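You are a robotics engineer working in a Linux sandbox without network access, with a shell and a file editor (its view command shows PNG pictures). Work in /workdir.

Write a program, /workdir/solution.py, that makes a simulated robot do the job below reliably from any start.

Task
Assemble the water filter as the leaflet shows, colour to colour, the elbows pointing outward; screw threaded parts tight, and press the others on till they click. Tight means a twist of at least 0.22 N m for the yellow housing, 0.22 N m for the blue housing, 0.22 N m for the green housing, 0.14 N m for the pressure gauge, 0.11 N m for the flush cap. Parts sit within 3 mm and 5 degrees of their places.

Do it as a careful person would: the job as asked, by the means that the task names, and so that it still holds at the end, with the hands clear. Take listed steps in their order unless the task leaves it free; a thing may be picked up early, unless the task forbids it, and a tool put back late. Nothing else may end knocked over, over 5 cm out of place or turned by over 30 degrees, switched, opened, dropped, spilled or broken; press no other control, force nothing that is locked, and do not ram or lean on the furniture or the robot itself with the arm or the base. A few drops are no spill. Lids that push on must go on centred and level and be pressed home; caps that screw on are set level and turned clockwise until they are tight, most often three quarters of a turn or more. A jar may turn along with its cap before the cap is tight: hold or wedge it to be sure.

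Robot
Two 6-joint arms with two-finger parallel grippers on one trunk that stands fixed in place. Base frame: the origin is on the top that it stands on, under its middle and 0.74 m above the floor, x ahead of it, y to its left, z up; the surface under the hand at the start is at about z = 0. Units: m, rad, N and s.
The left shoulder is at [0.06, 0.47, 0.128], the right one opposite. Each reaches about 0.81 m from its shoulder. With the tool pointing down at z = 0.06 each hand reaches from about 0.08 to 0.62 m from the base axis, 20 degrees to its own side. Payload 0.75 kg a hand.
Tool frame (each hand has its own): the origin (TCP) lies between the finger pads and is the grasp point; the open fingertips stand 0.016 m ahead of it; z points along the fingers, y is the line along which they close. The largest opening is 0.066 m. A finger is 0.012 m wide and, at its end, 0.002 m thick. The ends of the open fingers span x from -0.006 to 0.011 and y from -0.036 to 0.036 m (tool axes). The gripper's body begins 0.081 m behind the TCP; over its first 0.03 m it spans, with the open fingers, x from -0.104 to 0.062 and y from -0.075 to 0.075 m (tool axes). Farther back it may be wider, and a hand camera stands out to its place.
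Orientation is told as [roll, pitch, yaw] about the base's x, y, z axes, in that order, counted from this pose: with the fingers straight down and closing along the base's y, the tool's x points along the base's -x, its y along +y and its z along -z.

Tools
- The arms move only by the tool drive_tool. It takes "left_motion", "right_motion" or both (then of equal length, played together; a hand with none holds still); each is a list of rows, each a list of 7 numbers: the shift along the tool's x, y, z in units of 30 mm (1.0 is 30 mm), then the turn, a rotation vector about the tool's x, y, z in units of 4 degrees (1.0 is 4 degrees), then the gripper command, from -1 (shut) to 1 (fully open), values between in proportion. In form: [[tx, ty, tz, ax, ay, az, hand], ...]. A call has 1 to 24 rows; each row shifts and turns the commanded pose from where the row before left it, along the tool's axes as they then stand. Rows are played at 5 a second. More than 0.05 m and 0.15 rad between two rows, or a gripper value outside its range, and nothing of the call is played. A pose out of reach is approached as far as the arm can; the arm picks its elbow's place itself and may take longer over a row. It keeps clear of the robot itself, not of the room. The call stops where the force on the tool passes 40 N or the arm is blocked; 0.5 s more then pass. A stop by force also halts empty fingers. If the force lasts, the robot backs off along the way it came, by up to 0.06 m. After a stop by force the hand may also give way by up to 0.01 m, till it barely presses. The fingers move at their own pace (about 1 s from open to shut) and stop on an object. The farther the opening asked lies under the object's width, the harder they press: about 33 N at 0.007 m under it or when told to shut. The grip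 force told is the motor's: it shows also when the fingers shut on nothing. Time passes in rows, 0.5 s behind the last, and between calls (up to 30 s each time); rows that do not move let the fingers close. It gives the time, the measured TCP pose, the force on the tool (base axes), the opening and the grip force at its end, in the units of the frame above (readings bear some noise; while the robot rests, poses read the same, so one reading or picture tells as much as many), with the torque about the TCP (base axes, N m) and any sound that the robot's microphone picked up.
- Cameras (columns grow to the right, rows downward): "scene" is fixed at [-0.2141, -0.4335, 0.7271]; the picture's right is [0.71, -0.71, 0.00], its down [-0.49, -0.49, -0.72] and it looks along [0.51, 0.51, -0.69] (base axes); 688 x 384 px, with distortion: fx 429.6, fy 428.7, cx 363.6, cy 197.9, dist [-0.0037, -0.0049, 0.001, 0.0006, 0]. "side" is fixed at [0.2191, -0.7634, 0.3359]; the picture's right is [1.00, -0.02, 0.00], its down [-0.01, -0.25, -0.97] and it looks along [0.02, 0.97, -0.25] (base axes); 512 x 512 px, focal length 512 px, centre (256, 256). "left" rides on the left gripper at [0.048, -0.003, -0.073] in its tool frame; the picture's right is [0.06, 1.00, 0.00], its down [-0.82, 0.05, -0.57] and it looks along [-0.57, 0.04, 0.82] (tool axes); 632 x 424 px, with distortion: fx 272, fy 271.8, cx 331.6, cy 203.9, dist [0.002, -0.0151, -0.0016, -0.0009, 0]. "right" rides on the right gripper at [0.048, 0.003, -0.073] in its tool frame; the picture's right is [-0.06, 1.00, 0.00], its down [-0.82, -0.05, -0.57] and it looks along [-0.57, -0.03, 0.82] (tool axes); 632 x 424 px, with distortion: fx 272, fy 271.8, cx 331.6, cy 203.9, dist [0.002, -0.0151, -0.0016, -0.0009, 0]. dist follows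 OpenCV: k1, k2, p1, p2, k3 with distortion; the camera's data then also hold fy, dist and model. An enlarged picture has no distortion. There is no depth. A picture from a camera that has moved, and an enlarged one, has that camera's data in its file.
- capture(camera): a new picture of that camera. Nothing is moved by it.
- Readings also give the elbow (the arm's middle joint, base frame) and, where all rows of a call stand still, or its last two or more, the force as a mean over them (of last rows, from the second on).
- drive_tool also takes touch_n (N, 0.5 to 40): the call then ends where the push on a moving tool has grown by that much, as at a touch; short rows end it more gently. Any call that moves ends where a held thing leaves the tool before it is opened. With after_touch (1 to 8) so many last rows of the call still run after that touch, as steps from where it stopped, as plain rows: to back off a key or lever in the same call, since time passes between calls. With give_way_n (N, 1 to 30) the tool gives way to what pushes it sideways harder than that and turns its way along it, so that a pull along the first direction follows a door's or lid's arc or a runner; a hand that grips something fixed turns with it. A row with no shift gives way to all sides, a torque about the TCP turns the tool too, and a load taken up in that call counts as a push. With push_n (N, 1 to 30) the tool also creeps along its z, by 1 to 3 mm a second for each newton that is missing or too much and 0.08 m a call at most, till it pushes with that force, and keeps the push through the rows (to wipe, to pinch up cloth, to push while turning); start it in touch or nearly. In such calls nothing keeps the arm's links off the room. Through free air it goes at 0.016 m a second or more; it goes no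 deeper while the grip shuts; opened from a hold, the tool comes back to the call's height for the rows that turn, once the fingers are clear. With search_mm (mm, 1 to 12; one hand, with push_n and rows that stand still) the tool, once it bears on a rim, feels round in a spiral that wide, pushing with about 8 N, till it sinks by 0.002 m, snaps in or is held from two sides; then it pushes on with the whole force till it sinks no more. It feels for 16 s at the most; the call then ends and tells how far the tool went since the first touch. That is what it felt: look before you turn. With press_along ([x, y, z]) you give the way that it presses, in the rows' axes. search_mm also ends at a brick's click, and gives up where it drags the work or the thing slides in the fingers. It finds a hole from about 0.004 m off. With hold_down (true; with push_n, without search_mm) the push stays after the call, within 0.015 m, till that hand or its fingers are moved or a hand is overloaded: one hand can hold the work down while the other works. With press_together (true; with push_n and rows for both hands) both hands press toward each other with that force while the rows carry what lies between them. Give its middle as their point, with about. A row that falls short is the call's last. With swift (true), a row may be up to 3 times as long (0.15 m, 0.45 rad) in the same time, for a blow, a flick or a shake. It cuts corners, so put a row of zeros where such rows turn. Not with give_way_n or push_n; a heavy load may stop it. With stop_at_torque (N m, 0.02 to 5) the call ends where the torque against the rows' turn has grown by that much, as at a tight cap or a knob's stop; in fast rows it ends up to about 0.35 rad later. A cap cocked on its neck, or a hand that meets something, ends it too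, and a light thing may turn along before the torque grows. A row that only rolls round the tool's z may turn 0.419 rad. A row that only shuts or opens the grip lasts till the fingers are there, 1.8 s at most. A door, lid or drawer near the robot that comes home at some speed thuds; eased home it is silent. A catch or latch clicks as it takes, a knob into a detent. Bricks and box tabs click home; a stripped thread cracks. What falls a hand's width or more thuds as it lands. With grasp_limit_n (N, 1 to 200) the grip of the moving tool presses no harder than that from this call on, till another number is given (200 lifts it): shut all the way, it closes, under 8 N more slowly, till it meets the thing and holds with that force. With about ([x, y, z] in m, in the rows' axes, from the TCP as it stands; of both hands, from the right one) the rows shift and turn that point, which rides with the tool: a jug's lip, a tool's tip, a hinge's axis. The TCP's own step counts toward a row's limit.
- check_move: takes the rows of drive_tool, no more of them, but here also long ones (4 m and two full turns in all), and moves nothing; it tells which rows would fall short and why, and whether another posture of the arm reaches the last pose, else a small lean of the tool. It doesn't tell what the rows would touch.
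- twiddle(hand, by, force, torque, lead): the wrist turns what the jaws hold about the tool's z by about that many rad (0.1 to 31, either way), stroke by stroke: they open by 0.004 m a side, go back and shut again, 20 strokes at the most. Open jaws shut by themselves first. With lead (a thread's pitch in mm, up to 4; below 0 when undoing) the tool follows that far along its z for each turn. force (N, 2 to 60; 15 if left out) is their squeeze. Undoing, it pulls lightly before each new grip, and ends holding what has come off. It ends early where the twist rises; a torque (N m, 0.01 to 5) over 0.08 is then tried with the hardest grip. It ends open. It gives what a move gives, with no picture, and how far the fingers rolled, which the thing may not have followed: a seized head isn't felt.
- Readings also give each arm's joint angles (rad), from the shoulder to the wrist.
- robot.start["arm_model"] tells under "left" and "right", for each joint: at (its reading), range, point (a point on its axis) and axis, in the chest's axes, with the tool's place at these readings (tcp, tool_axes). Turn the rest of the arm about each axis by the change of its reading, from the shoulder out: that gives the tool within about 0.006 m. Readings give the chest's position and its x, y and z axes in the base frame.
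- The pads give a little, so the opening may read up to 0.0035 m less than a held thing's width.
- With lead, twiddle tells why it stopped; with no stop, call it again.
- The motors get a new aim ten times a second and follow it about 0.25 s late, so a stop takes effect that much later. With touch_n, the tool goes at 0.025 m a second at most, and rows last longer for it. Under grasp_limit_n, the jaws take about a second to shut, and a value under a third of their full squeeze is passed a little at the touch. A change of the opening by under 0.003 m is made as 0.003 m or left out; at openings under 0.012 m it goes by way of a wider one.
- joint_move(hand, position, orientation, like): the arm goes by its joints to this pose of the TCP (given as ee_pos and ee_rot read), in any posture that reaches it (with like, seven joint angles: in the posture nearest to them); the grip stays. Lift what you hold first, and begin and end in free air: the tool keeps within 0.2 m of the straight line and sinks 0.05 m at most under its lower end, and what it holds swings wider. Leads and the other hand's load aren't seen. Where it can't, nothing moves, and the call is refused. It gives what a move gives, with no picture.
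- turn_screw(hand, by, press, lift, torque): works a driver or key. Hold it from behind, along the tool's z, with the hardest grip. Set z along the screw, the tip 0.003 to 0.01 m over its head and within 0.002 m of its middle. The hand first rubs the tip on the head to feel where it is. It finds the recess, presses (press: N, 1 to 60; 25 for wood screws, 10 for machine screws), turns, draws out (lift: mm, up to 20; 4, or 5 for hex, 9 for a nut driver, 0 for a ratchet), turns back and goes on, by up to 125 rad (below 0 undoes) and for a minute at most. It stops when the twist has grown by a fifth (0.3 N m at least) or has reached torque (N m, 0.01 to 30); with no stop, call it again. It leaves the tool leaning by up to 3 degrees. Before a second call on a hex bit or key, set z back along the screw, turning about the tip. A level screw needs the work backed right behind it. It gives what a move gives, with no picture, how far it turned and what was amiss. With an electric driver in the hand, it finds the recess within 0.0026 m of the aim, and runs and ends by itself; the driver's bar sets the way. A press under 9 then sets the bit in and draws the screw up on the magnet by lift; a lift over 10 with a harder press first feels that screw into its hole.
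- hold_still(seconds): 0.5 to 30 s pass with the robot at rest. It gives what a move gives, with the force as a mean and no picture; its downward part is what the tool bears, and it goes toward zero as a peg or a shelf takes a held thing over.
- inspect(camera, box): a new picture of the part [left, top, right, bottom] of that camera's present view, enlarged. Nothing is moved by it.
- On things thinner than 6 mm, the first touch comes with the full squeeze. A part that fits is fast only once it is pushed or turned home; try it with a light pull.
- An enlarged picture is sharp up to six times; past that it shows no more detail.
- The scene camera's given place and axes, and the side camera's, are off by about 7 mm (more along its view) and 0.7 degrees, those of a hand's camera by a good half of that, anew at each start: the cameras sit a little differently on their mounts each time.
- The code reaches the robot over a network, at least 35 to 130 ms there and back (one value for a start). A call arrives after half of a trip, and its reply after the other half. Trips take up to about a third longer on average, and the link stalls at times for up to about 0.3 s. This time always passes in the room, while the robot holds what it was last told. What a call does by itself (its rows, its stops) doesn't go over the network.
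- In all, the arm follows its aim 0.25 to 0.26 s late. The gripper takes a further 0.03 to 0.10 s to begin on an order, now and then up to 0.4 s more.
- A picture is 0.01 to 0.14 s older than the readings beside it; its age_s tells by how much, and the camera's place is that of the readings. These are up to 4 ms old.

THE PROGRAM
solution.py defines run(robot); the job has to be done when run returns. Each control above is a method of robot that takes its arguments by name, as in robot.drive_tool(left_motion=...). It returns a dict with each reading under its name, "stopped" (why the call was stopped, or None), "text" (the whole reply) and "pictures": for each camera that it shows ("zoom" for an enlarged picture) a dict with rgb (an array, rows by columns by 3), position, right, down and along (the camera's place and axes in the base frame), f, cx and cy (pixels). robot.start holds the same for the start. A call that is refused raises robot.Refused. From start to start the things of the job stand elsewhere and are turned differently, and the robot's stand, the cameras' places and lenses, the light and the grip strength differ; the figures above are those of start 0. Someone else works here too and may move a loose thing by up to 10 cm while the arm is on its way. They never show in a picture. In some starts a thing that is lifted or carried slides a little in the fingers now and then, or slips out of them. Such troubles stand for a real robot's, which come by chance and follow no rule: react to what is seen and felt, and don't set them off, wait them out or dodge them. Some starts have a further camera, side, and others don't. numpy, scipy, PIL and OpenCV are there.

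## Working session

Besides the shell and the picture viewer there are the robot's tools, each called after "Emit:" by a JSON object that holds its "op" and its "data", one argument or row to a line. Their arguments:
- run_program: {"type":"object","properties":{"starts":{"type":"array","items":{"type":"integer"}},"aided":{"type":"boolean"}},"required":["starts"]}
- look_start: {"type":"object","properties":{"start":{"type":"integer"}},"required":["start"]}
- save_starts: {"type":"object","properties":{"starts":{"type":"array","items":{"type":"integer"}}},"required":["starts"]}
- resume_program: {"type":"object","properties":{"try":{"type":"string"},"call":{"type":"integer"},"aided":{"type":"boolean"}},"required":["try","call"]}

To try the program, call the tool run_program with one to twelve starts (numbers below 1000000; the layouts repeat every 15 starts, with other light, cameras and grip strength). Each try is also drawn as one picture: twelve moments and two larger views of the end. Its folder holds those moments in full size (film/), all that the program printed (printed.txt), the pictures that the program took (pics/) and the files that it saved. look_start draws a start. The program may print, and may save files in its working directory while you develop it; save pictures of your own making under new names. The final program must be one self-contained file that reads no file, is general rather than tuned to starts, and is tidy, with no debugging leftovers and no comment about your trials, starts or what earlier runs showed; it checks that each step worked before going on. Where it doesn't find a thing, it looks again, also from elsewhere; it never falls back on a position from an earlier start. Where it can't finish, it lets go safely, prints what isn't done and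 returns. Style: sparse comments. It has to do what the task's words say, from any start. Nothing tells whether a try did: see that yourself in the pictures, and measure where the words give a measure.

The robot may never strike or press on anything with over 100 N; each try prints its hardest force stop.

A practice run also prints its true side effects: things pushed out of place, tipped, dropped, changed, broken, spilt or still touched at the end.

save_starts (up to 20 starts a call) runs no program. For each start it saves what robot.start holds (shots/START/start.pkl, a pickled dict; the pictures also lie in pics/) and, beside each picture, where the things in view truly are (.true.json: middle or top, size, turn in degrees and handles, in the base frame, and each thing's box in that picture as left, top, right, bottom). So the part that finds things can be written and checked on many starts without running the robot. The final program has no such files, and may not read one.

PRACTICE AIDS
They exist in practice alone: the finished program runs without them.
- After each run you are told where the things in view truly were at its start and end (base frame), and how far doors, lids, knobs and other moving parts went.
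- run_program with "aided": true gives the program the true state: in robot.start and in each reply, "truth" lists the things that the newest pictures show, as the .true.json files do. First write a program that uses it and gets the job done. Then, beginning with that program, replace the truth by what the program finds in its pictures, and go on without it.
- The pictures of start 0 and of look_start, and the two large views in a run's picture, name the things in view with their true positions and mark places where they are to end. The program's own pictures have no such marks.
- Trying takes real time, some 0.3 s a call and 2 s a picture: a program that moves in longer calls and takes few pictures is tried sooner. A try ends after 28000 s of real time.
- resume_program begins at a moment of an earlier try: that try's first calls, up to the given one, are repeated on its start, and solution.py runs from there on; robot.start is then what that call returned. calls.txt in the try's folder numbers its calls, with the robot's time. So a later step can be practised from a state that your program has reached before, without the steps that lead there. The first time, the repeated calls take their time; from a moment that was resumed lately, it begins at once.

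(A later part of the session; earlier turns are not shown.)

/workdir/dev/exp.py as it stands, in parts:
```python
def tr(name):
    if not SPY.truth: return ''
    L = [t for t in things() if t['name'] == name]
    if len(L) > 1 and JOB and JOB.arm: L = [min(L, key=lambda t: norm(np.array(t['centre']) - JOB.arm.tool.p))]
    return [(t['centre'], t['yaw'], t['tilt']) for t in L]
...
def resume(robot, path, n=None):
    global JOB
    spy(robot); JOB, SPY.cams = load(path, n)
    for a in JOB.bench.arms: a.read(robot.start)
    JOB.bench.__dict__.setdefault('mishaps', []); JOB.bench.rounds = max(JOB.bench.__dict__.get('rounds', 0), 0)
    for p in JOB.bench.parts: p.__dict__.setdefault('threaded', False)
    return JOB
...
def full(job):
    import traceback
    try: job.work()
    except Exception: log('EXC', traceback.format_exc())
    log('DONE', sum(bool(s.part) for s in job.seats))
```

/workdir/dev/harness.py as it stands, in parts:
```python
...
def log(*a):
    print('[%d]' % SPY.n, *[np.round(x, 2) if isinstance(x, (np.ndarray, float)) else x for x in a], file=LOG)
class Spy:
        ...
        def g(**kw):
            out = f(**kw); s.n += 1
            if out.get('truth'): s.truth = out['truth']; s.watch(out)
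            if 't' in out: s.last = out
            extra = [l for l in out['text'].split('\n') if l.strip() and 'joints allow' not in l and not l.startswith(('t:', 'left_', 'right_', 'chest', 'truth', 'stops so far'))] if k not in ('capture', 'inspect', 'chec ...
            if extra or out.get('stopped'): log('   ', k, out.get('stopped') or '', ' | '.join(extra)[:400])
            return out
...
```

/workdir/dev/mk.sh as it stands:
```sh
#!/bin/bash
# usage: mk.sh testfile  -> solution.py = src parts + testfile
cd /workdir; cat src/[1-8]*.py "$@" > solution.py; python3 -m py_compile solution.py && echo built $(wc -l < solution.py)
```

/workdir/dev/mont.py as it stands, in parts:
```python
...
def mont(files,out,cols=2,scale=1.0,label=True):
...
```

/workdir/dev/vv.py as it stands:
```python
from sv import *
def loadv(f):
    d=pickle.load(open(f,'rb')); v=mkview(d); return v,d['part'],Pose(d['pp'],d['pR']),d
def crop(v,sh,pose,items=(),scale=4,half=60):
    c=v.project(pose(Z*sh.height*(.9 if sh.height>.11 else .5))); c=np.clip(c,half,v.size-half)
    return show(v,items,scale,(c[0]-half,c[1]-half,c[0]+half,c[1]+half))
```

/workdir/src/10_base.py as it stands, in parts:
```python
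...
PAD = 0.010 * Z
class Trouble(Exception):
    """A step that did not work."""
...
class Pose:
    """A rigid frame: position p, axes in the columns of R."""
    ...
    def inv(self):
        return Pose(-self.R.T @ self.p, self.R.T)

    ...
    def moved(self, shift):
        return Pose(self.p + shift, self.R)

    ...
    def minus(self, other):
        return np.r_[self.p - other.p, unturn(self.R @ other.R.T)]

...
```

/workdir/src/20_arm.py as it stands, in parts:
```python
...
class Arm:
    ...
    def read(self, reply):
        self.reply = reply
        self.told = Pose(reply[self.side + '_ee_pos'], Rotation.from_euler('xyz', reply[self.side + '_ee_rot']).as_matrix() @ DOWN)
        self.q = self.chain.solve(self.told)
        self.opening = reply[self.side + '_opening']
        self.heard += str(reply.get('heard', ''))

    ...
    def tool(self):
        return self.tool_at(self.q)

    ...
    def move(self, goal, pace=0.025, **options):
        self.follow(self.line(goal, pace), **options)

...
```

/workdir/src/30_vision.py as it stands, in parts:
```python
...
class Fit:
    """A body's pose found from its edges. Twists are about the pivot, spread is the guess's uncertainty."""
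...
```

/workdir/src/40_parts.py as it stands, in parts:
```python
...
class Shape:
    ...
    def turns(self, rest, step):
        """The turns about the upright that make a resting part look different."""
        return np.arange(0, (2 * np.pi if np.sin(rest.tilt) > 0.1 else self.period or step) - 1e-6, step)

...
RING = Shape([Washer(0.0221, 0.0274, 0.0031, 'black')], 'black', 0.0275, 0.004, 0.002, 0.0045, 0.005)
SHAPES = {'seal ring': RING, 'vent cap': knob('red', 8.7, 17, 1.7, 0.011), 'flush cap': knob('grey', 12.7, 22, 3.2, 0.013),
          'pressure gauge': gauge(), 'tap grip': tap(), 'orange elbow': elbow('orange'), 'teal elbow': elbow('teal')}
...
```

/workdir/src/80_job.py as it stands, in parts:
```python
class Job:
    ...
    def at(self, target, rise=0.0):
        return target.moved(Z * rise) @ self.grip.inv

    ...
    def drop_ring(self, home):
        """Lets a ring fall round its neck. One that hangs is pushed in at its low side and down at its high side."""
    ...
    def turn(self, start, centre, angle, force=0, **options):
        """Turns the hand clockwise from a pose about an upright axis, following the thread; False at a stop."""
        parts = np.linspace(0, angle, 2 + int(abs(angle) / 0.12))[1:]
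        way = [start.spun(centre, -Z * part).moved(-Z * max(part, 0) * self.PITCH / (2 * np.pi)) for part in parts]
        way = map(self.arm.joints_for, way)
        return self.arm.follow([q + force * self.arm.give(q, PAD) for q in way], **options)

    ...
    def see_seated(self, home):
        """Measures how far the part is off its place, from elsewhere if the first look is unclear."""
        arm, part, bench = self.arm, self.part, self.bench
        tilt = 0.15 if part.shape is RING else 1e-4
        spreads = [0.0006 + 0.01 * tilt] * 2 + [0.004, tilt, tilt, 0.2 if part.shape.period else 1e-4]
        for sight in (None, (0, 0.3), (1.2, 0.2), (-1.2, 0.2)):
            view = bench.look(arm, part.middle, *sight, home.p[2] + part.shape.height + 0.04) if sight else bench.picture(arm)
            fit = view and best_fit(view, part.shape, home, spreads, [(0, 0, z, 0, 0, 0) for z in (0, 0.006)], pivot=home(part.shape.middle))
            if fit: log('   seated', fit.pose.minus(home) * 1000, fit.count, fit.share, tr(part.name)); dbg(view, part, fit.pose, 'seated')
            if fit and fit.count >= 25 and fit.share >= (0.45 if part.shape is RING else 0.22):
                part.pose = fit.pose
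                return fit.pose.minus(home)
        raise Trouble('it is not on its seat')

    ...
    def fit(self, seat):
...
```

```bash
cd /workdir && grep -vE 'lower|in hand|  see |fix|direct|plan|shut|MOVED seal' runs/045_start16/log.txt | sed -E 's/ +/ /g' | cut -c1-170
```

```text
[100] touch [ 0.76 -0.33 10.46] [ 1.3 -2.3 5. ] [([0.239, 0.17, 0.067], -78.0, 1)]
[101] probe [-0.08 -0.32 3.67] [ 2.24 -2.47 3.84] [([0.239, 0.17, 0.06], -77.0, 0)]
[105] seated [-0.21 -0.05 -0.28 0. -0. 53.08] 92 0.52 [([0.238, 0.17, 0.056], -75.0, 0)]
[114] seated [ 0.21 -0.02 -0.14 0. -0. -1.77] 96 0.55 [([0.239, 0.17, 0.056], -78.0, 0)]
[117] push 4 0 0 [-0.42 -0.22 -0.06] [ 1.49 -1.87 13.8 ] [([0.239, 0.169, 0.056], -78.0, 1)]
[118] push 8 0 0 [-0.52 -0.32 -0.16] [ 0.01 1.1 15.45] [([0.239, 0.169, 0.056], -78.0, 2)]
[119] push 12 0 0 [-1.49 -0.47 -0.45] [ 0.31 -1.55 18.3 ] [([0.239, 0.169, 0.056], -78.0, 3)]
[120] drive_tool heard: snap
[120] push 16 0 0 [-0.61 0.66 -1.25] [-1.57 2.63 23.21] snap [([0.239, 0.17, 0.055], -78.0, 0)]
[124] seated [-0.19 -0.02 -1.46 0. -0. -1.52] 94 0.53 [([0.239, 0.17, 0.055], -78.0, 0)]
[124] TEST before [([0.239, 0.17, 0.055], -78.0, 0)]
[125] seated [ -0.2 -0.02 -1.44 0. -0. 198.07] 93 0.53 [([0.239, 0.17, 0.055], -78.0, 0)]
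[132] seated [ -0.09 -0.22 -1.55 0. -0. 197.55] 102 0.57 [([0.239, 0.17, 0.055], -78.0, 0)]
[140] seated [ -0.17 0.03 -1.9 0. -0. 198.2 ] 105 0.59 [([0.239, 0.17, 0.055], -78.0, 0)]
[147] seated [ 0.14 -0.02 -1.42 0. 0. 199.31] 104 0.58 [([0.239, 0.17, 0.055], -78.0, 0)]
[154] seated [ 0.03 -0.26 -1.76 0. -0. 198.72] 106 0.59 [([0.239, 0.17, 0.055], -78.0, 0)]
[160] TROUBLE it does not point the right way [([0.239, 0.17, 0.055], -78.0, 0)]
[175] touch [-0.36 0.16 9.3 ] [ 1.4 -1.3 3.3] [([0.24, 0.102, 0.06], 101.0, 0)]
[176] probe [-0.44 0.27 3.61] [ 1.73 -2.74 3.77] [([0.24, 0.102, 0.055], 101.0, 0)]
[177] push 4 0 0 [-0.24 0.47 -0.59] [ 1.11 -1.98 6.18] [([0.24, 0.102, 0.052], 101.0, 0)]
[178] push 9 0 0 [-0.24 0.48 -0.69] [ 1.37 -1.35 12.44] [([0.24, 0.102, 0.052], 102.0, 0)]
[179] push 14 0 0 [-0.24 0.48 -0.79] [ 1.9 -2.31 17.14] [([0.24, 0.102, 0.052], 102.0, 0)]
[180] drive_tool heard: snap
[180] push 19 0 0 [ 0.02 -0.2 -1.79] [ 3.47 -6.09 20.48] snap [([0.24, 0.102, 0.051], 102.0, 0)]
[184] seated [-0.05 -0.08 0.28 -0. -0. -1.42] 77 0.53 [([0.24, 0.102, 0.051], 102.0, 0)]
[184] TEST before [([0.24, 0.102, 0.051], 102.0, 0)]
[185] seated [ 0. -0.06 0.23 -0. 0. 198.63] 77 0.53 [([0.24, 0.102, 0.051], 102.0, 0)]
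[192] seated [ -0.24 0.01 0.19 -0. -0. 200.76] 65 0.45 [([0.24, 0.102, 0.051], 102.0, 0)]
[199] seated [ -0.01 -0.1 0.05 0. 0. 201.9 ] 62 0.43 [([0.24, 0.102, 0.051], 102.0, 0)]
[207] seated [ -0.07 -0.01 0.24 -0. 0. 202.18] 64 0.44 [([0.24, 0.102, 0.051], 102.0, 0)]
[214] seated [ -0.31 -0.04 0.4 0. 0. 205.19] 65 0.45 [([0.24, 0.102, 0.051], 102.0, 0)]
[220] TROUBLE it does not point the right way [([0.24, 0.102, 0.051], 102.0, 0)]
[242] seated [ 0.35 -0.56 -0.11 56.13 36.97 0.01] 64 0.65 [([0.312, 0.132, 0.038], -137.0, 0)]
[242] END seal ring on the yellow neck [([0.312, 0.132, 0.038], -137.0, 0)]
[262] seated [-0.02 -0.46 -0.6 39.97 4.64 0.02] 68 0.75 [([0.312, 0.04, 0.038], -154.0, 0)]
[262] END seal ring on the blue neck [([0.312, 0.04, 0.038], -154.0, 0)]
[287] seated [ 0.72 0.21 -0.81 -10.23 7.35 -0. ] 70 0.77 [([0.312, -0.052, 0.038], -34.0, 0)]
[287] END seal ring on the green neck [([0.312, -0.052, 0.038], -34.0, 0)]
```

```bash
cd /workdir && cat > dev/sub.py <<'E'
def sub(f,a,b,n=1):
    f=f if '/' in f else __import__('glob').glob('/workdir/src/%s*.py'%f)[0]
    s=open(f).read(); assert s.count(a)>=1,(f,a); s=s.replace(a,b) if n==0 else s.replace(a,b,n); open(f,'w').write(s)
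E
cd dev && python3 - <<'E'
from sub import sub
sub('80',"if shape.period <= np.pi]","if not shape.period]")
sub('80',"self.align(aim, hand, 0.03)","self.align(aim, hand)")
sub('80',"""        if shape.period:
            self.align(aim, hand, 0.045)

    def align(self, home, hand, tolerance):
        \"\"\"Turns a part on its pin until it points the right way.\"\"\"
""","""        if abs(self.see_seated(aim)[5]) > 0.08:
            raise Trouble('it has clicked on askew')

    def align(self, home, hand):
        \"\"\"Turns a part on its pin until it points the right way; once clicked on it no longer turns.\"\"\"
""")
sub('80',"if abs(error) < tolerance:","if abs(error) < 0.03:")
E
cd .. && cat > dev/e7.py <<'E'
def run(robot):
    job = resume(robot, '043_start16/state_83.pkl'); b = job.bench
    S = {s.label: s for s in job.seats}
    for seat, off in zip(job.seats[:3], ((0.007, 0, 0), (0, 0.006, 0), (-0.004, -0.004, 0))):
        def drop(home):
            job.arm.move(job.at(home.moved(off), 0.015), 0.004, touching=True); Job.drop_ring(job, home)
        job.drop_ring = drop
        try: job.fit(seat)
        except Trouble as t: log('TROUBLE', t, tr('seal ring')); job.part = None
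    seat = S['tap grip']; keep = seat.local; seat.local = keep @ Pose(R=turn(Z * 0.2))
    job.fit(seat); seat.part.seat = seat.part = None; seat.local = keep
    log('AGAIN'); job.seats = [seat]; full(job)
E
dev/mk.sh dev/harness.py dev/exp.py dev/e7.py
```

```text
built 1779
```

Emit:
{"op": "resume_program", "data": {
  "try": "043_start16",
  "call": 83,
  "aided": true
}}

```text
start 16: the program ran to its end; ended at 303 s after 131 calls; force stops 0; side effects: none; picture: runs/046_start16/film.png
truly, at the start (base frame, m): seal ring middle [0.421, 0.106, 0.029], turned -91.0 degrees; seal ring middle [0.42, 0.018, 0.029], turned -91.0 degrees; seal ring middle [0.418, -0.07, 0.029], turned -91.0 degrees; yellow cartridge middle [0.438, 0.328, 0.05], turned -97.0 degrees; yellow housing middle [0.426, -0.273, 0.063], turned -107.0 degrees; vent cap middle [0.155, -0.08, 0.009], turned -75.0 degrees; blue cartridge middle [0.344, 0.391, 0.05], turned -95.0 degrees; blue housing middle [0.437, -0.164, 0.063], turned -84.0 degrees; vent cap middle [0.148, -0.19, 0.009], turned -118.0 degrees; green cartridge middle [0.448, 0.265, 0.05], turned -92.0 degrees; green housing middle [0.318, -0.204, 0.063], turned -99.0 degrees; vent cap middle [0.189, -0.236, 0.009], turned -116.0 degrees; orange elbow middle [0.354, 0.271, 0.019], turned 154.0 degrees; teal elbow middle [0.318, 0.33, 0.019], turned -18.0 degrees; tap grip middle [0.153, 0.207, 0.015], turned -31.0 degrees; pressure gauge middle [0.202, 0.346, 0.016], turned -88.0 degrees
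truly, at the end (base frame, m): seal ring middle [0.311, 0.132, 0.038], turned -146.0 degrees; seal ring middle [0.312, 0.039, 0.038], turned -160.0 degrees; seal ring middle [0.312, -0.051, 0.038], turned -35.0 degrees; yellow cartridge middle [0.438, 0.328, 0.05], turned -97.0 degrees; yellow housing middle [0.426, -0.273, 0.063], turned -107.0 degrees; vent cap middle [0.155, -0.08, 0.009], turned -75.0 degrees; blue cartridge middle [0.344, 0.391, 0.05], turned -95.0 degrees; blue housing middle [0.437, -0.164, 0.063], turned -84.0 degrees; vent cap middle [0.148, -0.19, 0.009], turned -118.0 degrees; green cartridge middle [0.448, 0.265, 0.05], turned -92.0 degrees; green housing middle [0.318, -0.204, 0.063], turned -99.0 degrees; vent cap middle [0.189, -0.236, 0.009], turned -116.0 degrees; orange elbow middle [0.354, 0.271, 0.019], turned 154.0 degrees; teal elbow middle [0.318, 0.33, 0.019], turned -18.0 degrees; tap grip middle [0.24, 0.102, 0.051], turned 101.0 degrees; pressure gauge middle [0.202, 0.346, 0.016], turned -88.0 degrees
```

```bash
cd /workdir && grep -vE 'lower|in hand|  see |fix|direct|plan|shut' $(ls -d runs/* | tail -1)/log.txt | sed -E 's/ +/ /g' | cut -c1-170
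```

```text
[103] seated [ 4.53 -0.06 7.41 -18.71 305.73 -0.02] 88 0.97 [([0.317, 0.132, 0.046], -144.0, 18)]
[118] seated [-0.24 -0.28 -0.67 -0.76 -4.88 0. ] 72 0.63 [([0.311, 0.132, 0.038], -146.0, 0)]
[118] END seal ring on the yellow neck [([0.311, 0.132, 0.038], -146.0, 0)]
[140] seated [ -1.14 1.38 6.48 -77.2 -110.42 1.48] 29 0.36 [([0.312, 0.046, 0.046], -159.0, 18)]
[142] seated [ 1.33 0.81 6.06 -189.55 -123.64 0.08] 47 0.43 [([0.312, 0.046, 0.046], -159.0, 18)]
[144] seated [ 0.44 4.53 8.43 -309.9 -10.3 0.04] 94 0.89 [([0.312, 0.046, 0.046], -159.0, 18)]
[159] seated [ 0.25 -1.21 -0.14 -27.09 48.24 0.01] 63 0.55 [([0.312, 0.039, 0.038], -160.0, 0)]
[159] END seal ring on the blue neck [([0.312, 0.039, 0.038], -160.0, 0)]
[177] MOVED seal ring [0.312, -0.051, 0.038] 0 by 16.43 hand 36.23
[179] seated [ 0.39 0.7 -0.29 -13.65 11.91 -0. ] 69 0.77 [([0.312, -0.051, 0.038], -35.0, 0)]
[179] END seal ring on the green neck [([0.312, -0.051, 0.038], -35.0, 0)]
[197] touch [ 0.28 -0.26 9.31] [ 0.8 -0.7 3.9] [([0.24, 0.102, 0.06], 101.0, 0)]
[198] probe [-0.12 0.32 3.01] [ 1.35 -2.47 3.75] [([0.24, 0.102, 0.054], 101.0, 0)]
[202] seated [-0.35 0.26 1.41 -0. -0. -4.99] 73 0.51 [([0.24, 0.102, 0.052], 101.0, 0)]
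[208] push 4 0 0 [-0.1 0.62 0.55] [ 1.09 -2.16 11.33] [([0.24, 0.101, 0.052], 101.0, 1)]
[209] push 8 0 0 [-0.22 0.62 0.46] [-0.25 0.94 13.29] [([0.24, 0.102, 0.052], 101.0, 1)]
[210] drive_tool heard: snap
[210] push 12 0 0 [-0.17 1.47 -0.64] [-0.42 2.05 16.04] snap [([0.24, 0.102, 0.051], 101.0, 0)]
[214] seated [-0.05 0.03 0.4 -0. 0. -4.25] 72 0.5 [([0.24, 0.102, 0.051], 101.0, 0)]
[214] END tap grip [([0.24, 0.102, 0.051], 101.0, 0)]
[214] AGAIN
[214] EXC Traceback (most recent call last):
 File "solution.py", line 1765, in full
 try: job.work()
 ~~~~~~~~^^
 File "solution.py", line 1647, in work
 save((self, None)); log('STEP', seat.label)
 ~~~~^^^^^^^^^^^^^^
 File "solution.py", line 1693, in save
 with open(name or 'state_%d.pkl' % SPY.n, 'wb') as f: _P(f).dump((SPY.n, obj))
 ~~~~~~~~~~^^^^^^^^^^^^^^
AttributeError: Can't get local object 'run.<locals>.drop'

[214] DONE 0
```

```bash
cd /workdir/dev && python3 - <<'E'
from sub import sub
sub('80',"""        for sight in (None,""","""        hung = [np.r_[0.004 * low + 0.007 * Z, 0.3 * np.cross(Z, low)] for low in (X, Y, -X, -Y)]
        starts = [np.zeros(6)] + (hung if part.shape is RING else [np.r_[0.006 * Z, 0, 0, 0]])
        for sight in (None,""")
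sub('80',"[(0, 0, z, 0, 0, 0) for z in (0, 0.006)], pivot","starts, pivot")
E
cd .. && cat > dev/e7.py <<'E'
def run(robot):
    job = resume(robot, '043_start16/state_83.pkl'); b = job.bench
    S = {s.label: s for s in job.seats}
    seat = S['orange elbow']; keep = seat.local; seat.local = keep @ Pose(R=turn(Z * 0.2))
    job.fit(seat); seat.part.seat = seat.part = None; seat.local = keep
    log('AGAIN'); job.seats = [seat]; full(job)
E
cat > dev/e8.py <<'E'
def run(robot):
    job = resume(robot, '044_start16/state_365.pkl'); b = job.bench
    job.part = job.grip = None; b.surveyed = False; b.rounds = 0
    full(job)
E
dev/mk.sh dev/harness.py dev/exp.py dev/e7.py
```

```text
built 1775
```

Emit:
{"op": "resume_program", "data": {
  "try": "043_start16",
  "call": 83,
  "aided": true
}}

```text
start 16: the program ran to its end; ended at 222 s after 79 calls; force stops 0; side effects: none; picture: runs/047_start16/film.png
truly, at the start (base frame, m): seal ring middle [0.421, 0.106, 0.029], turned -91.0 degrees; seal ring middle [0.42, 0.018, 0.029], turned -91.0 degrees; seal ring middle [0.418, -0.07, 0.029], turned -91.0 degrees; yellow cartridge middle [0.438, 0.328, 0.05], turned -97.0 degrees; yellow housing middle [0.426, -0.273, 0.063], turned -107.0 degrees; vent cap middle [0.155, -0.08, 0.009], turned -75.0 degrees; blue cartridge middle [0.344, 0.391, 0.05], turned -95.0 degrees; blue housing middle [0.437, -0.164, 0.063], turned -84.0 degrees; vent cap middle [0.148, -0.19, 0.009], turned -118.0 degrees; green cartridge middle [0.448, 0.265, 0.05], turned -92.0 degrees; green housing middle [0.318, -0.204, 0.063], turned -99.0 degrees; vent cap middle [0.189, -0.236, 0.009], turned -116.0 degrees; orange elbow middle [0.354, 0.271, 0.019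], turned 154.0 degrees; teal elbow middle [0.318, 0.33, 0.019], turned -18.0 degrees; tap grip middle [0.153, 0.207, 0.015], turned -31.0 degrees; pressure gauge middle [0.202, 0.346, 0.016], turned -88.0 degrees
truly, at the end (base frame, m): seal ring middle [0.421, 0.106, 0.029], turned -91.0 degrees; seal ring middle [0.42, 0.018, 0.029], turned -91.0 degrees; seal ring middle [0.418, -0.07, 0.029], turned -91.0 degrees; yellow cartridge middle [0.438, 0.328, 0.05], turned -97.0 degrees; yellow housing middle [0.426, -0.273, 0.063], turned -107.0 degrees; vent cap middle [0.155, -0.08, 0.009], turned -75.0 degrees; blue cartridge middle [0.344, 0.391, 0.05], turned -95.0 degrees; blue housing middle [0.437, -0.164, 0.063], turned -84.0 degrees; vent cap middle [0.148, -0.19, 0.009], turned -118.0 degrees; green cartridge middle [0.448, 0.265, 0.05], turned -92.0 degrees; green housing middle [0.318, -0.204, 0.063], turned -99.0 degrees; vent cap middle [0.189, -0.236, 0.009], turned -116.0 degrees; orange elbow middle [0.24, 0.174, 0.055], turned -90.0 degrees; teal elbow middle [0.318, 0.33, 0.019], turned -18.0 degrees; tap grip middle [0.153, 0.207, 0.015], turned -31.0 degrees; pressure gauge middle [0.202, 0.346, 0.016], turned -88.0 degrees
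```

```bash
cd /workdir && grep -vE 'lower|  see |fix|direct|plan' $(ls -d runs/* | tail -1)/log.txt | sed -E 's/ +/ /g' | cut -c1-170 | sed -n '/AGAIN/,$p'; dev/mk.sh dev/harness.py dev/exp.py dev/e8.py
```

```text
[124] AGAIN
[124] saved
[124] STEP orange elbow
[129] shut 19.5 [-0.57 0. -1.5 -0. -4.27 13.62]
[131] in hand [ -0.55 -0.2 0.22 -0.2 -8.73 -13.31] 52 0.49
[132] drive_tool heard: pop
[134] in hand [ -0.27 -0.14 1.36 -1.23 61.48 -127.86] 47 0.44
[136] in hand [ 0.45 0.04 -0.03 -0.09 13.56 -3.44] 47 0.44
[140] touch [-0.58 -0.24 11.01] [ 0.2 -0.5 4.1] [([0.239, 0.175, 0.067], -89.0, 1)]
[141] probe [-0.43 0.41 4.59] [ 2.01 -4.48 4.1 ] [([0.24, 0.175, 0.061], -89.0, 1)]
[145] seated [ -0.02 -0.34 0.29 -0. -0. -56.53] 106 0.59 [([0.24, 0.174, 0.056], -93.0, 0)]
[152] seated [ 0.18 -0.31 0.37 0. 0. -3.66] 92 0.52 [([0.24, 0.174, 0.056], -90.0, 0)]
[155] push 4 0 0 [1.05 2.63 0.32] [ 0.93 -0.32 16.49] pop [([0.24, 0.174, 0.056], -90.0, 1)]
[156] push 8 0 0 [0.99 2.67 0.21] [ 0.32 1.25 17.72] pop [([0.24, 0.174, 0.056], -90.0, 1)]
[157] push 12 0 0 [0.85 2.63 0.21] [-0.49 4.59 22.27] pop [([0.24, 0.174, 0.056], -90.0, 1)]
[158] drive_tool heard: snap
[158] push 16 0 0 [ 0.38 2.56 -0.49] [-3.18 8.57 25. ] popsnap [([0.24, 0.174, 0.055], -90.0, 0)]
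[162] seated [ -0.08 -0.23 -0.89 -0. -0. -11.98] 106 0.59 [([0.24, 0.174, 0.055], -90.0, 0)]
[162] END orange elbow [([0.24, 0.174, 0.055], -90.0, 0)]
[162] DONE 1
built 1773
```

Emit:
{"op": "resume_program", "data": {
  "try": "044_start16",
  "call": 365,
  "aided": true
}}

```text
start 16: the program ran to its end; ended at 1772 s after 609 calls; force stops 0; side effects: none; picture: runs/048_start16/film.png
truly, at the start (base frame, m): seal ring middle [0.421, 0.106, 0.029], turned -91.0 degrees; seal ring middle [0.42, 0.018, 0.029], turned -91.0 degrees; seal ring middle [0.418, -0.07, 0.029], turned -91.0 degrees; yellow cartridge middle [0.438, 0.328, 0.05], turned -97.0 degrees; yellow housing middle [0.426, -0.273, 0.063], turned -107.0 degrees; vent cap middle [0.155, -0.08, 0.009], turned -75.0 degrees; blue cartridge middle [0.344, 0.391, 0.05], turned -95.0 degrees; blue housing middle [0.437, -0.164, 0.063], turned -84.0 degrees; vent cap middle [0.148, -0.19, 0.009], turned -118.0 degrees; green cartridge middle [0.448, 0.265, 0.05], turned -92.0 degrees; green housing middle [0.318, -0.204, 0.063], turned -99.0 degrees; vent cap middle [0.189, -0.236, 0.009], turned -116.0 degrees; orange elbow middle [0.354, 0.271, 0.019], turned 154.0 degrees; teal elbow middle [0.318, 0.33, 0.019], turned -18.0 degrees; tap grip middle [0.153, 0.207, 0.015], turned -31.0 degrees; pressure gauge middle [0.202, 0.346, 0.016], turned -88.0 degrees
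truly, at the end (base frame, m): seal ring middle [0.312, 0.131, 0.038], turned -139.0 degrees; seal ring middle [0.311, 0.039, 0.038], turned -161.0 degrees; seal ring middle [0.312, -0.052, 0.038], turned -35.0 degrees; yellow cartridge middle [0.29, 0.215, 0.038], turned 71.0 degrees; yellow housing middle [0.43, -0.373, 0.027], turned -25.0 degrees; vent cap middle [0.155, -0.08, 0.009], turned -75.0 degrees; blue cartridge middle [0.442, 0.434, 0.016], turned -144.0 degrees; blue housing middle [0.437, -0.164, 0.063], turned -84.0 degrees; vent cap middle [0.198, -0.181, 0.009], turned 135.0 degrees; green cartridge middle [0.448, 0.265, 0.05], turned -92.0 degrees; green housing middle [0.318, -0.204, 0.063], turned -99.0 degrees; vent cap middle [0.285, -0.39, 0.009], turned 10.0 degrees; orange elbow middle [0.354, 0.271, 0.019], turned 154.0 degrees; teal elbow middle [0.346, 0.356, 0.01], turned 151.0 degrees; tap grip middle [0.143, 0.116, 0.017], turned 64.0 degrees; pressure gauge middle [0.312, 0.497, 0.018], turned -108.0 degrees
yellow cartridge: it is not on its seat
yellow cartridge: it was not found
yellow cartridge: no clear way
yellow cartridge: no clear way
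yellow cartridge: no clear way
yellow cartridge: no clear way
```

```bash
cd /workdir; grep -E 'TROUBLE|MOVED|EXC|DONE|END|thud|stray|study|righting|tipping|File|Error' $(ls -d runs/* | tail -1)/log.txt | sed -E 's/ +/ /g' | cut -c1-210
```

```text
[409] stray blue cartridge 0.58 [442. 436. 0.]
[421] study [(283, 0.85), (274, 0.82), (269, 0.81), (257, 0.76), (227, 0.68)] (array([441.1725, 435.5728, 14.6557]), np.float64(89.9999577095447)) [([0.442, 0.434, 0.016], -144.0, 90)]
[421] stray yellow housing 0.52 [ 432. -372. 0.]
[433] study [(170, 0.77), (143, 0.65), (94, 0.52), (87, 0.47), (79, 0.43)] (array([ 433.0255, -372.5054, 25.5565]), np.float64(90.00018393763482)) [([0.43, -0.373, 0.027], -25.0, 90)]
[433] stray vent cap 0.75 [ 288. -390. 0.]
[443] study [(98, 0.98), (69, 1.0), (63, 0.98), (64, 0.96), (74, 0.78)] (array([ 287.5027, -389.4885, 8.0863]), np.float64(90.0000208357464)) [([0.155, -0.08, 0.009], -75.0, 0), ([0.198, -0.181, 0.009], 135.0, 
[443] stray vent cap 0.75 [ 202. -180. 0.]
[453] study [(100, 1.0), (100, 1.0), (100, 1.0), (100, 1.0), (97, 0.97)] (array([ 200.5492, -180.1994, 7.9183]), np.float64(179.99998158934577)) [([0.155, -0.08, 0.009], -75.0, 0), ([0.198, -0.181, 0.009], 135.
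[453] stray flush cap 0.87 [162. 272. 0.]
[465] study [(101, 0.81), (85, 0.87), (89, 0.72), (63, 0.68), (66, 0.53)] (array([163.609 , 271.6751, 11.2381]), np.float64(89.99999607322418)) []
[465] stray pressure gauge 0.58 [310. 506. 0.]
[476] study [(83, 0.53), (68, 0.43), (46, 0.29), (27, 0.31), (12, 0.11)] (array([310.8165, 497.4387, 16.5891]), np.float64(64.0001614941123)) [([0.312, 0.497, 0.018], -108.0, 65)]
[476] stray tap grip 0.8 [142. 118. 0.]
[487] study [(107, 0.8), (108, 0.79), (106, 0.74), (106, 0.68), (97, 0.75)] (array([143.92 , 115.2654, 17.0127]), np.float64(63.00002053580959)) [([0.143, 0.116, 0.017], 64.0, 63)]
[487] stray teal elbow 0.89 [350. 352. 0.]
[499] study [(140, 0.78), (136, 0.74), (129, 0.77), (122, 0.68), (85, 0.4)] (array([350.1867, 353.7188, 9.8704]), np.float64(95.0000008421174)) [([0.346, 0.356, 0.01], 151.0, 95)]
[517] MOVED seal ring [0.312, 0.131, 0.038] 0 by 16.12 hand 38.62
[519] END seal ring on the yellow neck [([0.312, 0.131, 0.038], -139.0, 0)]
[546] MOVED seal ring [0.311, 0.039, 0.038] 0 by 15.17 hand 39.22
[548] END seal ring on the blue neck [([0.311, 0.039, 0.038], -161.0, 0)]
[565] MOVED seal ring [0.312, -0.052, 0.038] 0 by 19.03 hand 38.85
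[567] END seal ring on the green neck [([0.312, -0.052, 0.038], -35.0, 0)]
[599] MOVED yellow cartridge [0.29, 0.215, 0.038] 122 by 44.16 hand 59.69
[608] TROUBLE yellow cartridge it is not on its seat [([0.29, 0.215, 0.038], 71.0, 122)]
[654] stray yellow cartridge 0.41 [ 344. -392. 0.]
[664] study [(10, 0.03), (7, 0.02), (6, 0.02), (0, 0.0), (0, 0.0)] (array([ 344.4785, -392.729 , 15.5634]), np.float64(90.00000532354765)) [([0.29, 0.215, 0.038], 71.0, 122)]
[664] stray yellow cartridge 0.39 [ 410. -412. 0.]
[674] study [(44, 0.15), (35, 0.12), (22, 0.07), (14, 0.04), (14, 0.04)] (array([ 402.9111, -407.6614, 15.5235]), np.float64(90.00002507000532)) [([0.29, 0.215, 0.038], 71.0, 122)]
[674] stray yellow cartridge 0.35 [294. 192. 35.67]
[685] study [(67, 0.2), (64, 0.19), (62, 0.19), (43, 0.13), (17, 0.05)] (array([296.7018, 188.8209, 50.8179]), np.float64(89.9999946902286)) [([0.29, 0.215, 0.038], 71.0, 122)]
[685] stray yellow cartridge 0.34 [288. 236. 0.]
[695] study [(67, 0.2), (49, 0.16), (40, 0.13), (39, 0.12), (11, 0.03)] (array([288.158 , 229.2677, 15.7664]), np.float64(89.999988337736)) [([0.29, 0.215, 0.038], 71.0, 122)]
[695] stray blue cartridge 0.57 [428. 430. 0.]
[707] study [(161, 0.48), (113, 0.34), (102, 0.33), (53, 0.17), (38, 0.11)] (array([442.3635, 435.0767, 14.21 ]), np.float64(89.99992745889939)) [([0.442, 0.434, 0.016], -144.0, 90)]
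[707] stray blue cartridge 0.49 [448. 428. 0.]
[717] study [(269, 0.8), (258, 0.77), (244, 0.73), (139, 0.41), (80, 0.25)] (array([440.8131, 435.2187, 14.887 ]), np.float64(89.99980182712721)) [([0.442, 0.434, 0.016], -144.0, 90)]
[717] stray yellow housing 0.56 [ 434. -372. 0.]
[728] study [(133, 0.76), (110, 0.66), (72, 0.55), (78, 0.49), (71, 0.52)] (array([ 432.6272, -372.1159, 24.9998]), np.float64(90.00007568307052)) [([0.43, -0.373, 0.027], -25.0, 90)]
[728] stray vent cap 0.77 [ 288. -390. 0.]
[738] study [(100, 1.0), (68, 0.99), (64, 1.0), (65, 0.97), (72, 0.76)] (array([ 287.419 , -389.5404, 7.8571]), np.float64(90.00002407872928)) [([0.155, -0.08, 0.009], -75.0, 0), ([0.198, -0.181, 0.009], 135.0,
[738] stray vent cap 0.76 [ 202. -180. 0.]
[748] study [(100, 1.0), (100, 1.0), (99, 0.99), (98, 0.98), (97, 0.97)] (array([ 200.4011, -179.8219, 8.2475]), np.float64(179.99997828324732)) [([0.155, -0.08, 0.009], -75.0, 0), ([0.198, -0.181, 0.009], 135.
[748] stray flush cap 0.86 [162. 272. 0.]
[763] study [(102, 0.82), (88, 0.9), (92, 0.75), (65, 0.71), (66, 0.53)] (array([164.1006, 271.6474, 10.8942]), np.float64(89.99997796648877)) []
[763] stray pressure gauge 0.59 [328. 184. 35.67]
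[773] study [(34, 0.3), (10, 0.06), (7, 0.04), (6, 0.04), (4, 0.03)] (array([326.1694, 183.1238, 53.1485]), np.float64(64.00000090802284)) [([0.312, 0.497, 0.018], -108.0, 65)]
[773] stray pressure gauge 0.53 [278. 620. 0.]
[788] study [(25, 0.22), (19, 0.17), (17, 0.11), (0, 0.0), (0, 0.0)] (array([275.4774, 625.5046, 17.8733]), np.float64(63.999988231752944)) [([0.312, 0.497, 0.018], -108.0, 65)]
[788] stray pressure gauge 0.51 [254. 620. 0.]
[799] study [(21, 0.19), (16, 0.14), (7, 0.04), (0, 0.0), (0, 0.0)] (array([250.5756, 622.756 , 17.7345]), np.float64(63.999993856292505)) [([0.312, 0.497, 0.018], -108.0, 65)]
[799] stray pressure gauge 0.5 [308. 504. 0.]
[810] study [(101, 0.68), (77, 0.48), (28, 0.32), (25, 0.23), (6, 0.04)] (array([310.3555, 497.5344, 17.0283]), np.float64(63.99997342405578)) [([0.312, 0.497, 0.018], -108.0, 65)]
[810] stray tap grip 0.82 [144. 118. 0.]
[821] study [(108, 0.78), (111, 0.72), (101, 0.76), (97, 0.75), (101, 0.71)] (array([144.6967, 115.9893, 16.1704]), np.float64(63.00000809486422)) [([0.143, 0.116, 0.017], 64.0, 63)]
[821] stray teal elbow 0.9 [350. 354. 0.]
[833] study [(133, 0.75), (129, 0.76), (127, 0.69), (123, 0.68), (80, 0.38)] (array([350.1829, 353.9514, 9.9472]), np.float64(95.00000883467378)) [([0.346, 0.356, 0.01], 151.0, 95)]
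[833] TROUBLE yellow cartridge it was not found [([0.29, 0.215, 0.038], 71.0, 122)]
[880] stray yellow cartridge 0.35 [290. 190. 35.67]
[891] study [(89, 0.27), (45, 0.15), (43, 0.13), (30, 0.1), (25, 0.07)] (array([293.1713, 189.8218, 51.6138]), np.float64(90.00003171517773)) [([0.29, 0.215, 0.038], 71.0, 122)]
[891] stray yellow cartridge 0.35 [ 468. -326. 0.]
[903] study [(47, 0.19), (24, 0.08), (21, 0.08), (15, 0.05), (5, 0.02)] (array([ 470.9104, -323.0739, 15.5127]), np.float64(90.00000092591856)) [([0.29, 0.215, 0.038], 71.0, 122)]
[903] stray yellow cartridge 0.34 [ 726. -500. 0.]
[914] study [(16, 0.05), (14, 0.04), (14, 0.04), (8, 0.03), (0, 0.0)] (array([ 723.4018, -499.2939, 15.4245]), np.float64(89.99999913137384)) [([0.29, 0.215, 0.038], 71.0, 122)]
[914] stray yellow cartridge 0.33 [314. 160. 35.67]
[926] study [(67, 0.2), (54, 0.16), (32, 0.1), (23, 0.07), (20, 0.06)] (array([308.5341, 153.2152, 51.9743]), np.float64(89.99997009112596)) [([0.29, 0.215, 0.038], 71.0, 122)]
[926] stray blue cartridge 0.58 [442. 436. 0.]
[938] study [(271, 0.86), (277, 0.82), (274, 0.83), (260, 0.77), (256, 0.76)] (array([441.142 , 435.62 , 14.7399]), np.float64(89.99997279522957)) [([0.442, 0.434, 0.016], -144.0, 90)]
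[938] stray yellow housing 0.52 [ 432. -372. 0.]
[951] study [(134, 0.76), (113, 0.67), (79, 0.51), (73, 0.54), (61, 0.47)] (array([ 432.6318, -372.0999, 24.9613]), np.float64(90.00007056755405)) [([0.43, -0.373, 0.027], -25.0, 90)]
[951] stray vent cap 0.74 [ 202. -180. 0.]
[961] study [(100, 1.0), (100, 1.0), (100, 1.0), (98, 0.98), (96, 1.0)] (array([ 200.4756, -180.9479, 8.1212]), np.float64(179.9999688051158)) [([0.155, -0.08, 0.009], -75.0, 0), ([0.198, -0.181, 0.009], 135.0,
[961] stray vent cap 0.74 [ 290. -390. 0.]
[971] study [(100, 1.0), (69, 1.0), (66, 0.99), (65, 1.0), (77, 0.81)] (array([ 287.5367, -389.5189, 7.9661]), np.float64(90.00002517952416)) [([0.155, -0.08, 0.009], -75.0, 0), ([0.198, -0.181, 0.009], 135.0, 
[971] stray flush cap 0.85 [162. 272. 0.]
[974] TROUBLE yellow cartridge no clear way [([0.29, 0.215, 0.038], 71.0, 122)]
[974] TROUBLE yellow cartridge no clear way [([0.29, 0.215, 0.038], 71.0, 122)]
[974] TROUBLE yellow cartridge no clear way [([0.29, 0.215, 0.038], 71.0, 122)]
[974] TROUBLE yellow cartridge no clear way [([0.29, 0.215, 0.038], 71.0, 122)]
[974] DONE 3
```

```bash
cd /workdir && awk -F'[][]' '$2>=567 && $2<=608' runs/048_start16/log.txt | sed -E 's/ +/ /g' | cut -c1-170; ls runs/048_start16/v05[7-9]*.png runs/048_start16/v060*.png
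```

```text
[567] seated [ 0.65 -0.46 -0.35 -12.44 23.16 -0. ] 69 0.73 [([0.312, -0.052, 0.038], -35.0, 0)]
[567] END seal ring on the green neck [([0.312, -0.052, 0.038], -35.0, 0)]
[567] saved
[567] STEP yellow cartridge
[567] direct 0.1 [(np.float64(0.0), 'left', 0), (np.float64(2.25), 'left', 0.15), (np.float64(9.0), 'left', 0.3), (np.float64(20.26), 'right', 0.45)]
[567] plan 0.1 left 0 [312.53 132.7 35.67]
[571] see [-0.81 0.91 0.54 -0. -0. -0. ] 148 0.48
[572] lower [-0.58 -0.84 0.87] [ 5.67 -6.38 6.48 -7.06 -7.24 8.7 ]
[573] see [-0.07 -0.21 -0.98 -0.01 -0. -0. ] 159 0.51
[574] shut 29.7 [-1.31 0. -1.3 0. -3.01 0. ]
[576] in hand [-0.1 -0.33 0.17 1.97 2.78 -0. ] 99 0.61
[578] in hand [ 3.5 -0.74 5.42 13.94 90.88 -0. ] 55 0.3
[578] fix [ 0.57 -0.2 -0.11 -0.89 0.94 -1.67] 91 0.99
[580] in hand [ 6.57 -1.63 5.74 23.34 141.58 -0.02] 76 0.36
[580] fix [-0.23 0.36 -0.34 -0.29 0.56 0.08] 94 0.98
[581] lower [-1.01 0.56 1.1 ] [ 4.3 -5.39 3.43 -6.24 0.82 4.54]
[582] lower [-0.52 -0.18 0.32] [-0.76 -1.06 0.26 3.97 0.51 -3.23]
[583] touch [-0.4 0.5 15.08] [ 0.2 -0.4 4. ] [([0.309, 0.136, 0.114], -82.0, 13)]
[584] probe [-3.52 4.22 5.6 ] [ 0.69 -1.17 3.68] [([0.307, 0.139, 0.104], -82.0, 12)]
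[585] push 4 0 0 [-1.75 1.64 3.37] [-0.3 -0.14 15.56] [([0.309, 0.137, 0.104], -81.0, 9)]
[586] push 9 0 0 [-1.71 1.64 3.28] [-0.06 -0.43 18.37] [([0.309, 0.137, 0.104], -81.0, 9)]
[587] push 14 0 0 [-1.81 1.64 3.28] [ 0.31 -1.16 23.96] [([0.309, 0.137, 0.104], -81.0, 9)]
[588] push 19 0 0 [-1.81 1.64 3.28] [ 2.28 -2.13 25.68] [([0.309, 0.137, 0.104], -81.0, 9)]
[589] push 24 0 0 [-5.43 7.49 -0. ] [-0.1 0.73 29.98] [([0.305, 0.143, 0.104], -81.0, 17)]
[590] push 28 0 0 [-14.98 23.88 -19.88] [-4.16 7.35 25.32] [([0.292, 0.167, 0.087], -85.0, 50)]
[591] push 30 0.0 0 [-14.98 23.88 -19.88] [-6.47 10.75 23.77] [([0.292, 0.167, 0.087], -85.0, 50)]
[592] push 30 -0.0 0 [-15.07 23.68 -19.98] [ 1.89 -0.81 22.24] [([0.292, 0.167, 0.087], -85.0, 50)]
[593] push 30 0.01 0 [-15.26 24.13 -19.87] [-11.02 16.16 24.95] [([0.292, 0.167, 0.087], -85.0, 50)]
[594] push 30 -0.01 0 [-20.44 30.76 -27.34] [ 2.73 -0.88 13.39] [([0.285, 0.176, 0.074], -104.0, 74)]
[595] push 30 0 0.01 [-21.39 33.94 -32.56] [-8.43 9.6 10.45] [([0.284, 0.18, 0.064], -146.0, 89)]
[596] push 30 0 -0.01 [-22.23 33.59 -33.18] [-3.69 12.08 10.45] [([0.283, 0.18, 0.064], -147.0, 90)]
[597] push 30 0 0 [-22.03 33.98 -33.27] [-5.56 10.26 10.39] [([0.283, 0.18, 0.064], -149.0, 90)]
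[599] MOVED yellow cartridge [0.29, 0.215, 0.038] 122 by 44.16 hand 59.69
[601] seated [-0.17 -0.13 6.49 0. 0. 0. ] 35 0.11 [([0.29, 0.215, 0.038], 71.0, 122)]
[603] seated [ 0.28 -0.65 5.88 -0. -0. 0. ] 37 0.11 [([0.29, 0.215, 0.038], 71.0, 122)]
[605] seated [ 0.02 0.05 5.24 -0. 0. -0. ] 38 0.12 [([0.29, 0.215, 0.038], 71.0, 122)]
[608] seated [-0.07 0.61 5.49 0. -0. 0. ] 38 0.12 [([0.29, 0.215, 0.038], 71.0, 122)]
[608] TROUBLE yellow cartridge it is not on its seat [([0.29, 0.215, 0.038], 71.0, 122)]
runs/048_start16/v0571_see.png
runs/048_start16/v0573_see.png
runs/048_start16/v0576_hand.png
runs/048_start16/v0578_hand.png
runs/048_start16/v0580_hand.png
runs/048_start16/v0601_seated.png
runs/048_start16/v0603_seated.png
runs/048_start16/v0605_seated.png
runs/048_start16/v0608_seated.png
```

```bash
cd /workdir/dev && python3 - <<'E'
from vv import *
mont([cv2.imread('../runs/048_start16/v%04d_%s.png'%(n,t)) for n,t in ((573,'see'),(576,'hand'),(578,'hand'),(580,'hand'))],'/workdir/pics/m.png',2)
E
```

```text
(no output)
```

View /workdir/pics/m.png

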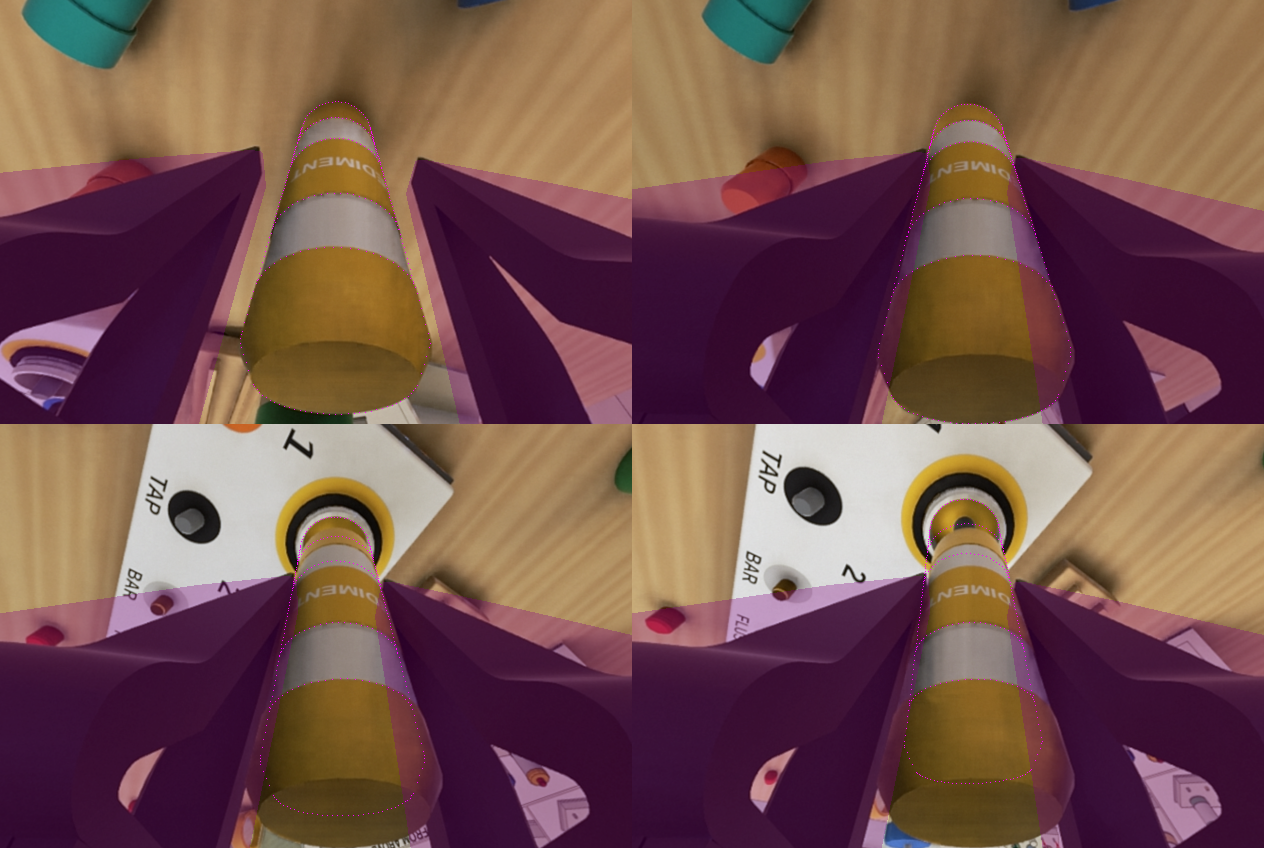

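```bash
cd /workdir/dev && cat st3.py | head -14; python3 st3.py ../runs/043_start1[5-8] 2>&1 | cut -c1-200 | head -20; cat > c3.py <<'E'
from vv import *
v0,n,p0,d0=loadv('../runs/048_start16/v0576_hand.pkl'); grip=Pose(d0['tp'],d0['tR']).inv@p0; sh=SHAPES[n]
for k in (578,580):
    v,n,p,d=loadv('../runs/048_start16/v%04d_hand.pkl'%k); tool=Pose(d['tp'],d['tR']); g=tool@grip
    sp=[.003,.0007,.003,min(.008,sh.sway),sh.sway,1e-4]
    for reaches in ((3,2),(4,2,2),(6,3,2),(8,4,2),(12,6,3,2)):
        t0=time.time(); o=[]
        for sl in .004*np.array([0*X,X,-X,Z,2*Z]):
            f=Fit(v,sh,g,sp,reaches,tool(PAD),tool.R,g.moved(tool.R@sl)); e=(tool.inv@f.pose).minus(grip)*1000; o.append('%3d (%.1f %.1f %.0f)'%(f.count,e[0],e[2],e[4]))
        print(k,reaches,*o,'%.2fs'%(time.time()-t0))
E
python3 c3.py
```

```text
import re,sys
for d in sys.argv[1:]:
    k=0
    for l in open(d+'/log.txt'):
        m=re.match(r'\[(\d+)\]\s+(.*)',l)
        if not m: continue
        t=re.sub(r'\s+',' ',m[2])
        if t.startswith('STEP'): step=t[5:]
        if t.startswith('shut'): k=0
        if t.startswith('in hand'):
            v=[float(x) for x in re.findall(r'\[([-\d. e]+)\]',t)[0].split()]; k+=1
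            if max(map(abs,v[:3]))>2 or abs(v[4])>60: print(d[-7:],m[1],step,k,[round(x) for x in v],t.split(']')[1])
start15 91 seal ring on the yellow neck 1 [3, 1, 0, 5, -1, 0]  68 1.0
start15 107 seal ring on the blue neck 1 [3, 1, 0, 5, -1, 0]  65 1.0
start15 127 seal ring on the green neck 1 [2, 1, 0, 6, -12, 0]  67 0.99
start15 407 green housing 2 [1, 1, 3, -2, 0, 0]  60 0.56
start16 93 seal ring on the yellow neck 1 [3, 1, -1, 11, -16, 0]  72 1.0
start16 111 seal ring on the blue neck 1 [3, 1, 1, 6, -13, 0]  73 1.0
start16 132 seal ring on the green neck 1 [2, 1, 0, 6, -12, 0]  68 1.0
start16 534 vent cap on the green housing 4 [-2, 0, 2, 0, -2, 0]  13 0.38
start16 938 teal elbow 1 [-9, 1, 8, 0, -76, 32]  55 0.56
start17 91 seal ring on the yellow neck 1 [3, 1, 0, 3, -10, 0]  73 0.99
start17 136 seal ring on the green neck 1 [2, 1, 0, 3, -2, 0]  68 1.0
start17 177 blue cartridge 2 [1, 0, 4, -1, 20, 0]  103 0.58
start17 547 vent cap on the green housing 2 [-1, 0, 2, 0, -2, 0]  21 0.66
start18 91 seal ring on the yellow neck 1 [2, 2, 0, 7, -4, 0]  68 0.96
start18 117 seal ring on the blue neck 1 [3, -2, 0, -4, -4, 0]  71 1.0
start18 148 seal ring on the green neck 1 [2, 0, 0, 3, -8, 0]  65 0.96
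578 (3, 2)  57 (-0.2 -0.0 -3)  22 (4.0 2.7 25)   0 (-3.4 0.1 -24)  57 (-0.2 -0.0 -2)  27 (3.0 6.2 80) 0.09s
578 (4, 2, 2)  56 (-0.2 -0.0 -3)  58 (2.9 6.4 -32)  55 (-0.2 -0.0 -3)  58 (-0.2 -0.0 -2)  49 (3.3 6.7 98) 0.14s
578 (6, 3, 2)  56 (-0.2 -0.0 -3)  38 (4.9 -2.2 -48)  56 (-0.2 -0.0 -3)  47 (3.7 5.0 127)  38 (3.0 7.4 64) 0.15s
578 (8, 4, 2)  55 (-0.2 -0.0 -3)  44 (4.8 -2.3 -54)  56 (-0.2 -0.0 -3)  56 (3.5 5.4 91)  45 (3.7 5.9 134) 0.15s
578 (12, 6, 3, 2)  56 (-0.2 -0.0 -3)  39 (4.9 -0.4 58)  56 (-0.2 -0.0 -3)  56 (3.5 5.4 91)  44 (3.7 5.8 133) 0.24s
580 (3, 2)  68 (-0.2 -0.0 -3)  21 (4.1 -0.7 24)   8 (-1.1 0.2 -9)  53 (-0.1 0.4 1)  37 (0.9 0.2 21) 0.09s
580 (4, 2, 2)  67 (-0.2 -0.0 -3)  32 (4.5 -0.7 35)  24 (-2.7 0.4 -23)  68 (-0.2 -0.0 -3)  44 (0.2 -0.0 5) 0.14s
580 (6, 3, 2)  67 (-0.2 -0.0 -3)  30 (7.1 -0.9 79)  31 (-0.7 0.1 -7)  65 (-0.2 -0.0 -3)  39 (1.7 0.1 38) 0.14s
580 (8, 4, 2)  65 (-0.2 -0.0 -3)  31 (5.7 -1.0 45)  38 (-0.5 0.0 -5)  65 (-0.2 -0.0 -3)  27 (2.3 0.0 50) 0.16s
580 (12, 6, 3, 2)  68 (-0.2 -0.0 -3)  66 (-0.1 -0.0 -3)  68 (-0.2 -0.0 -3)  68 (-0.2 -0.0 -3)  68 (-0.2 -0.0 -3) 0.23s
```

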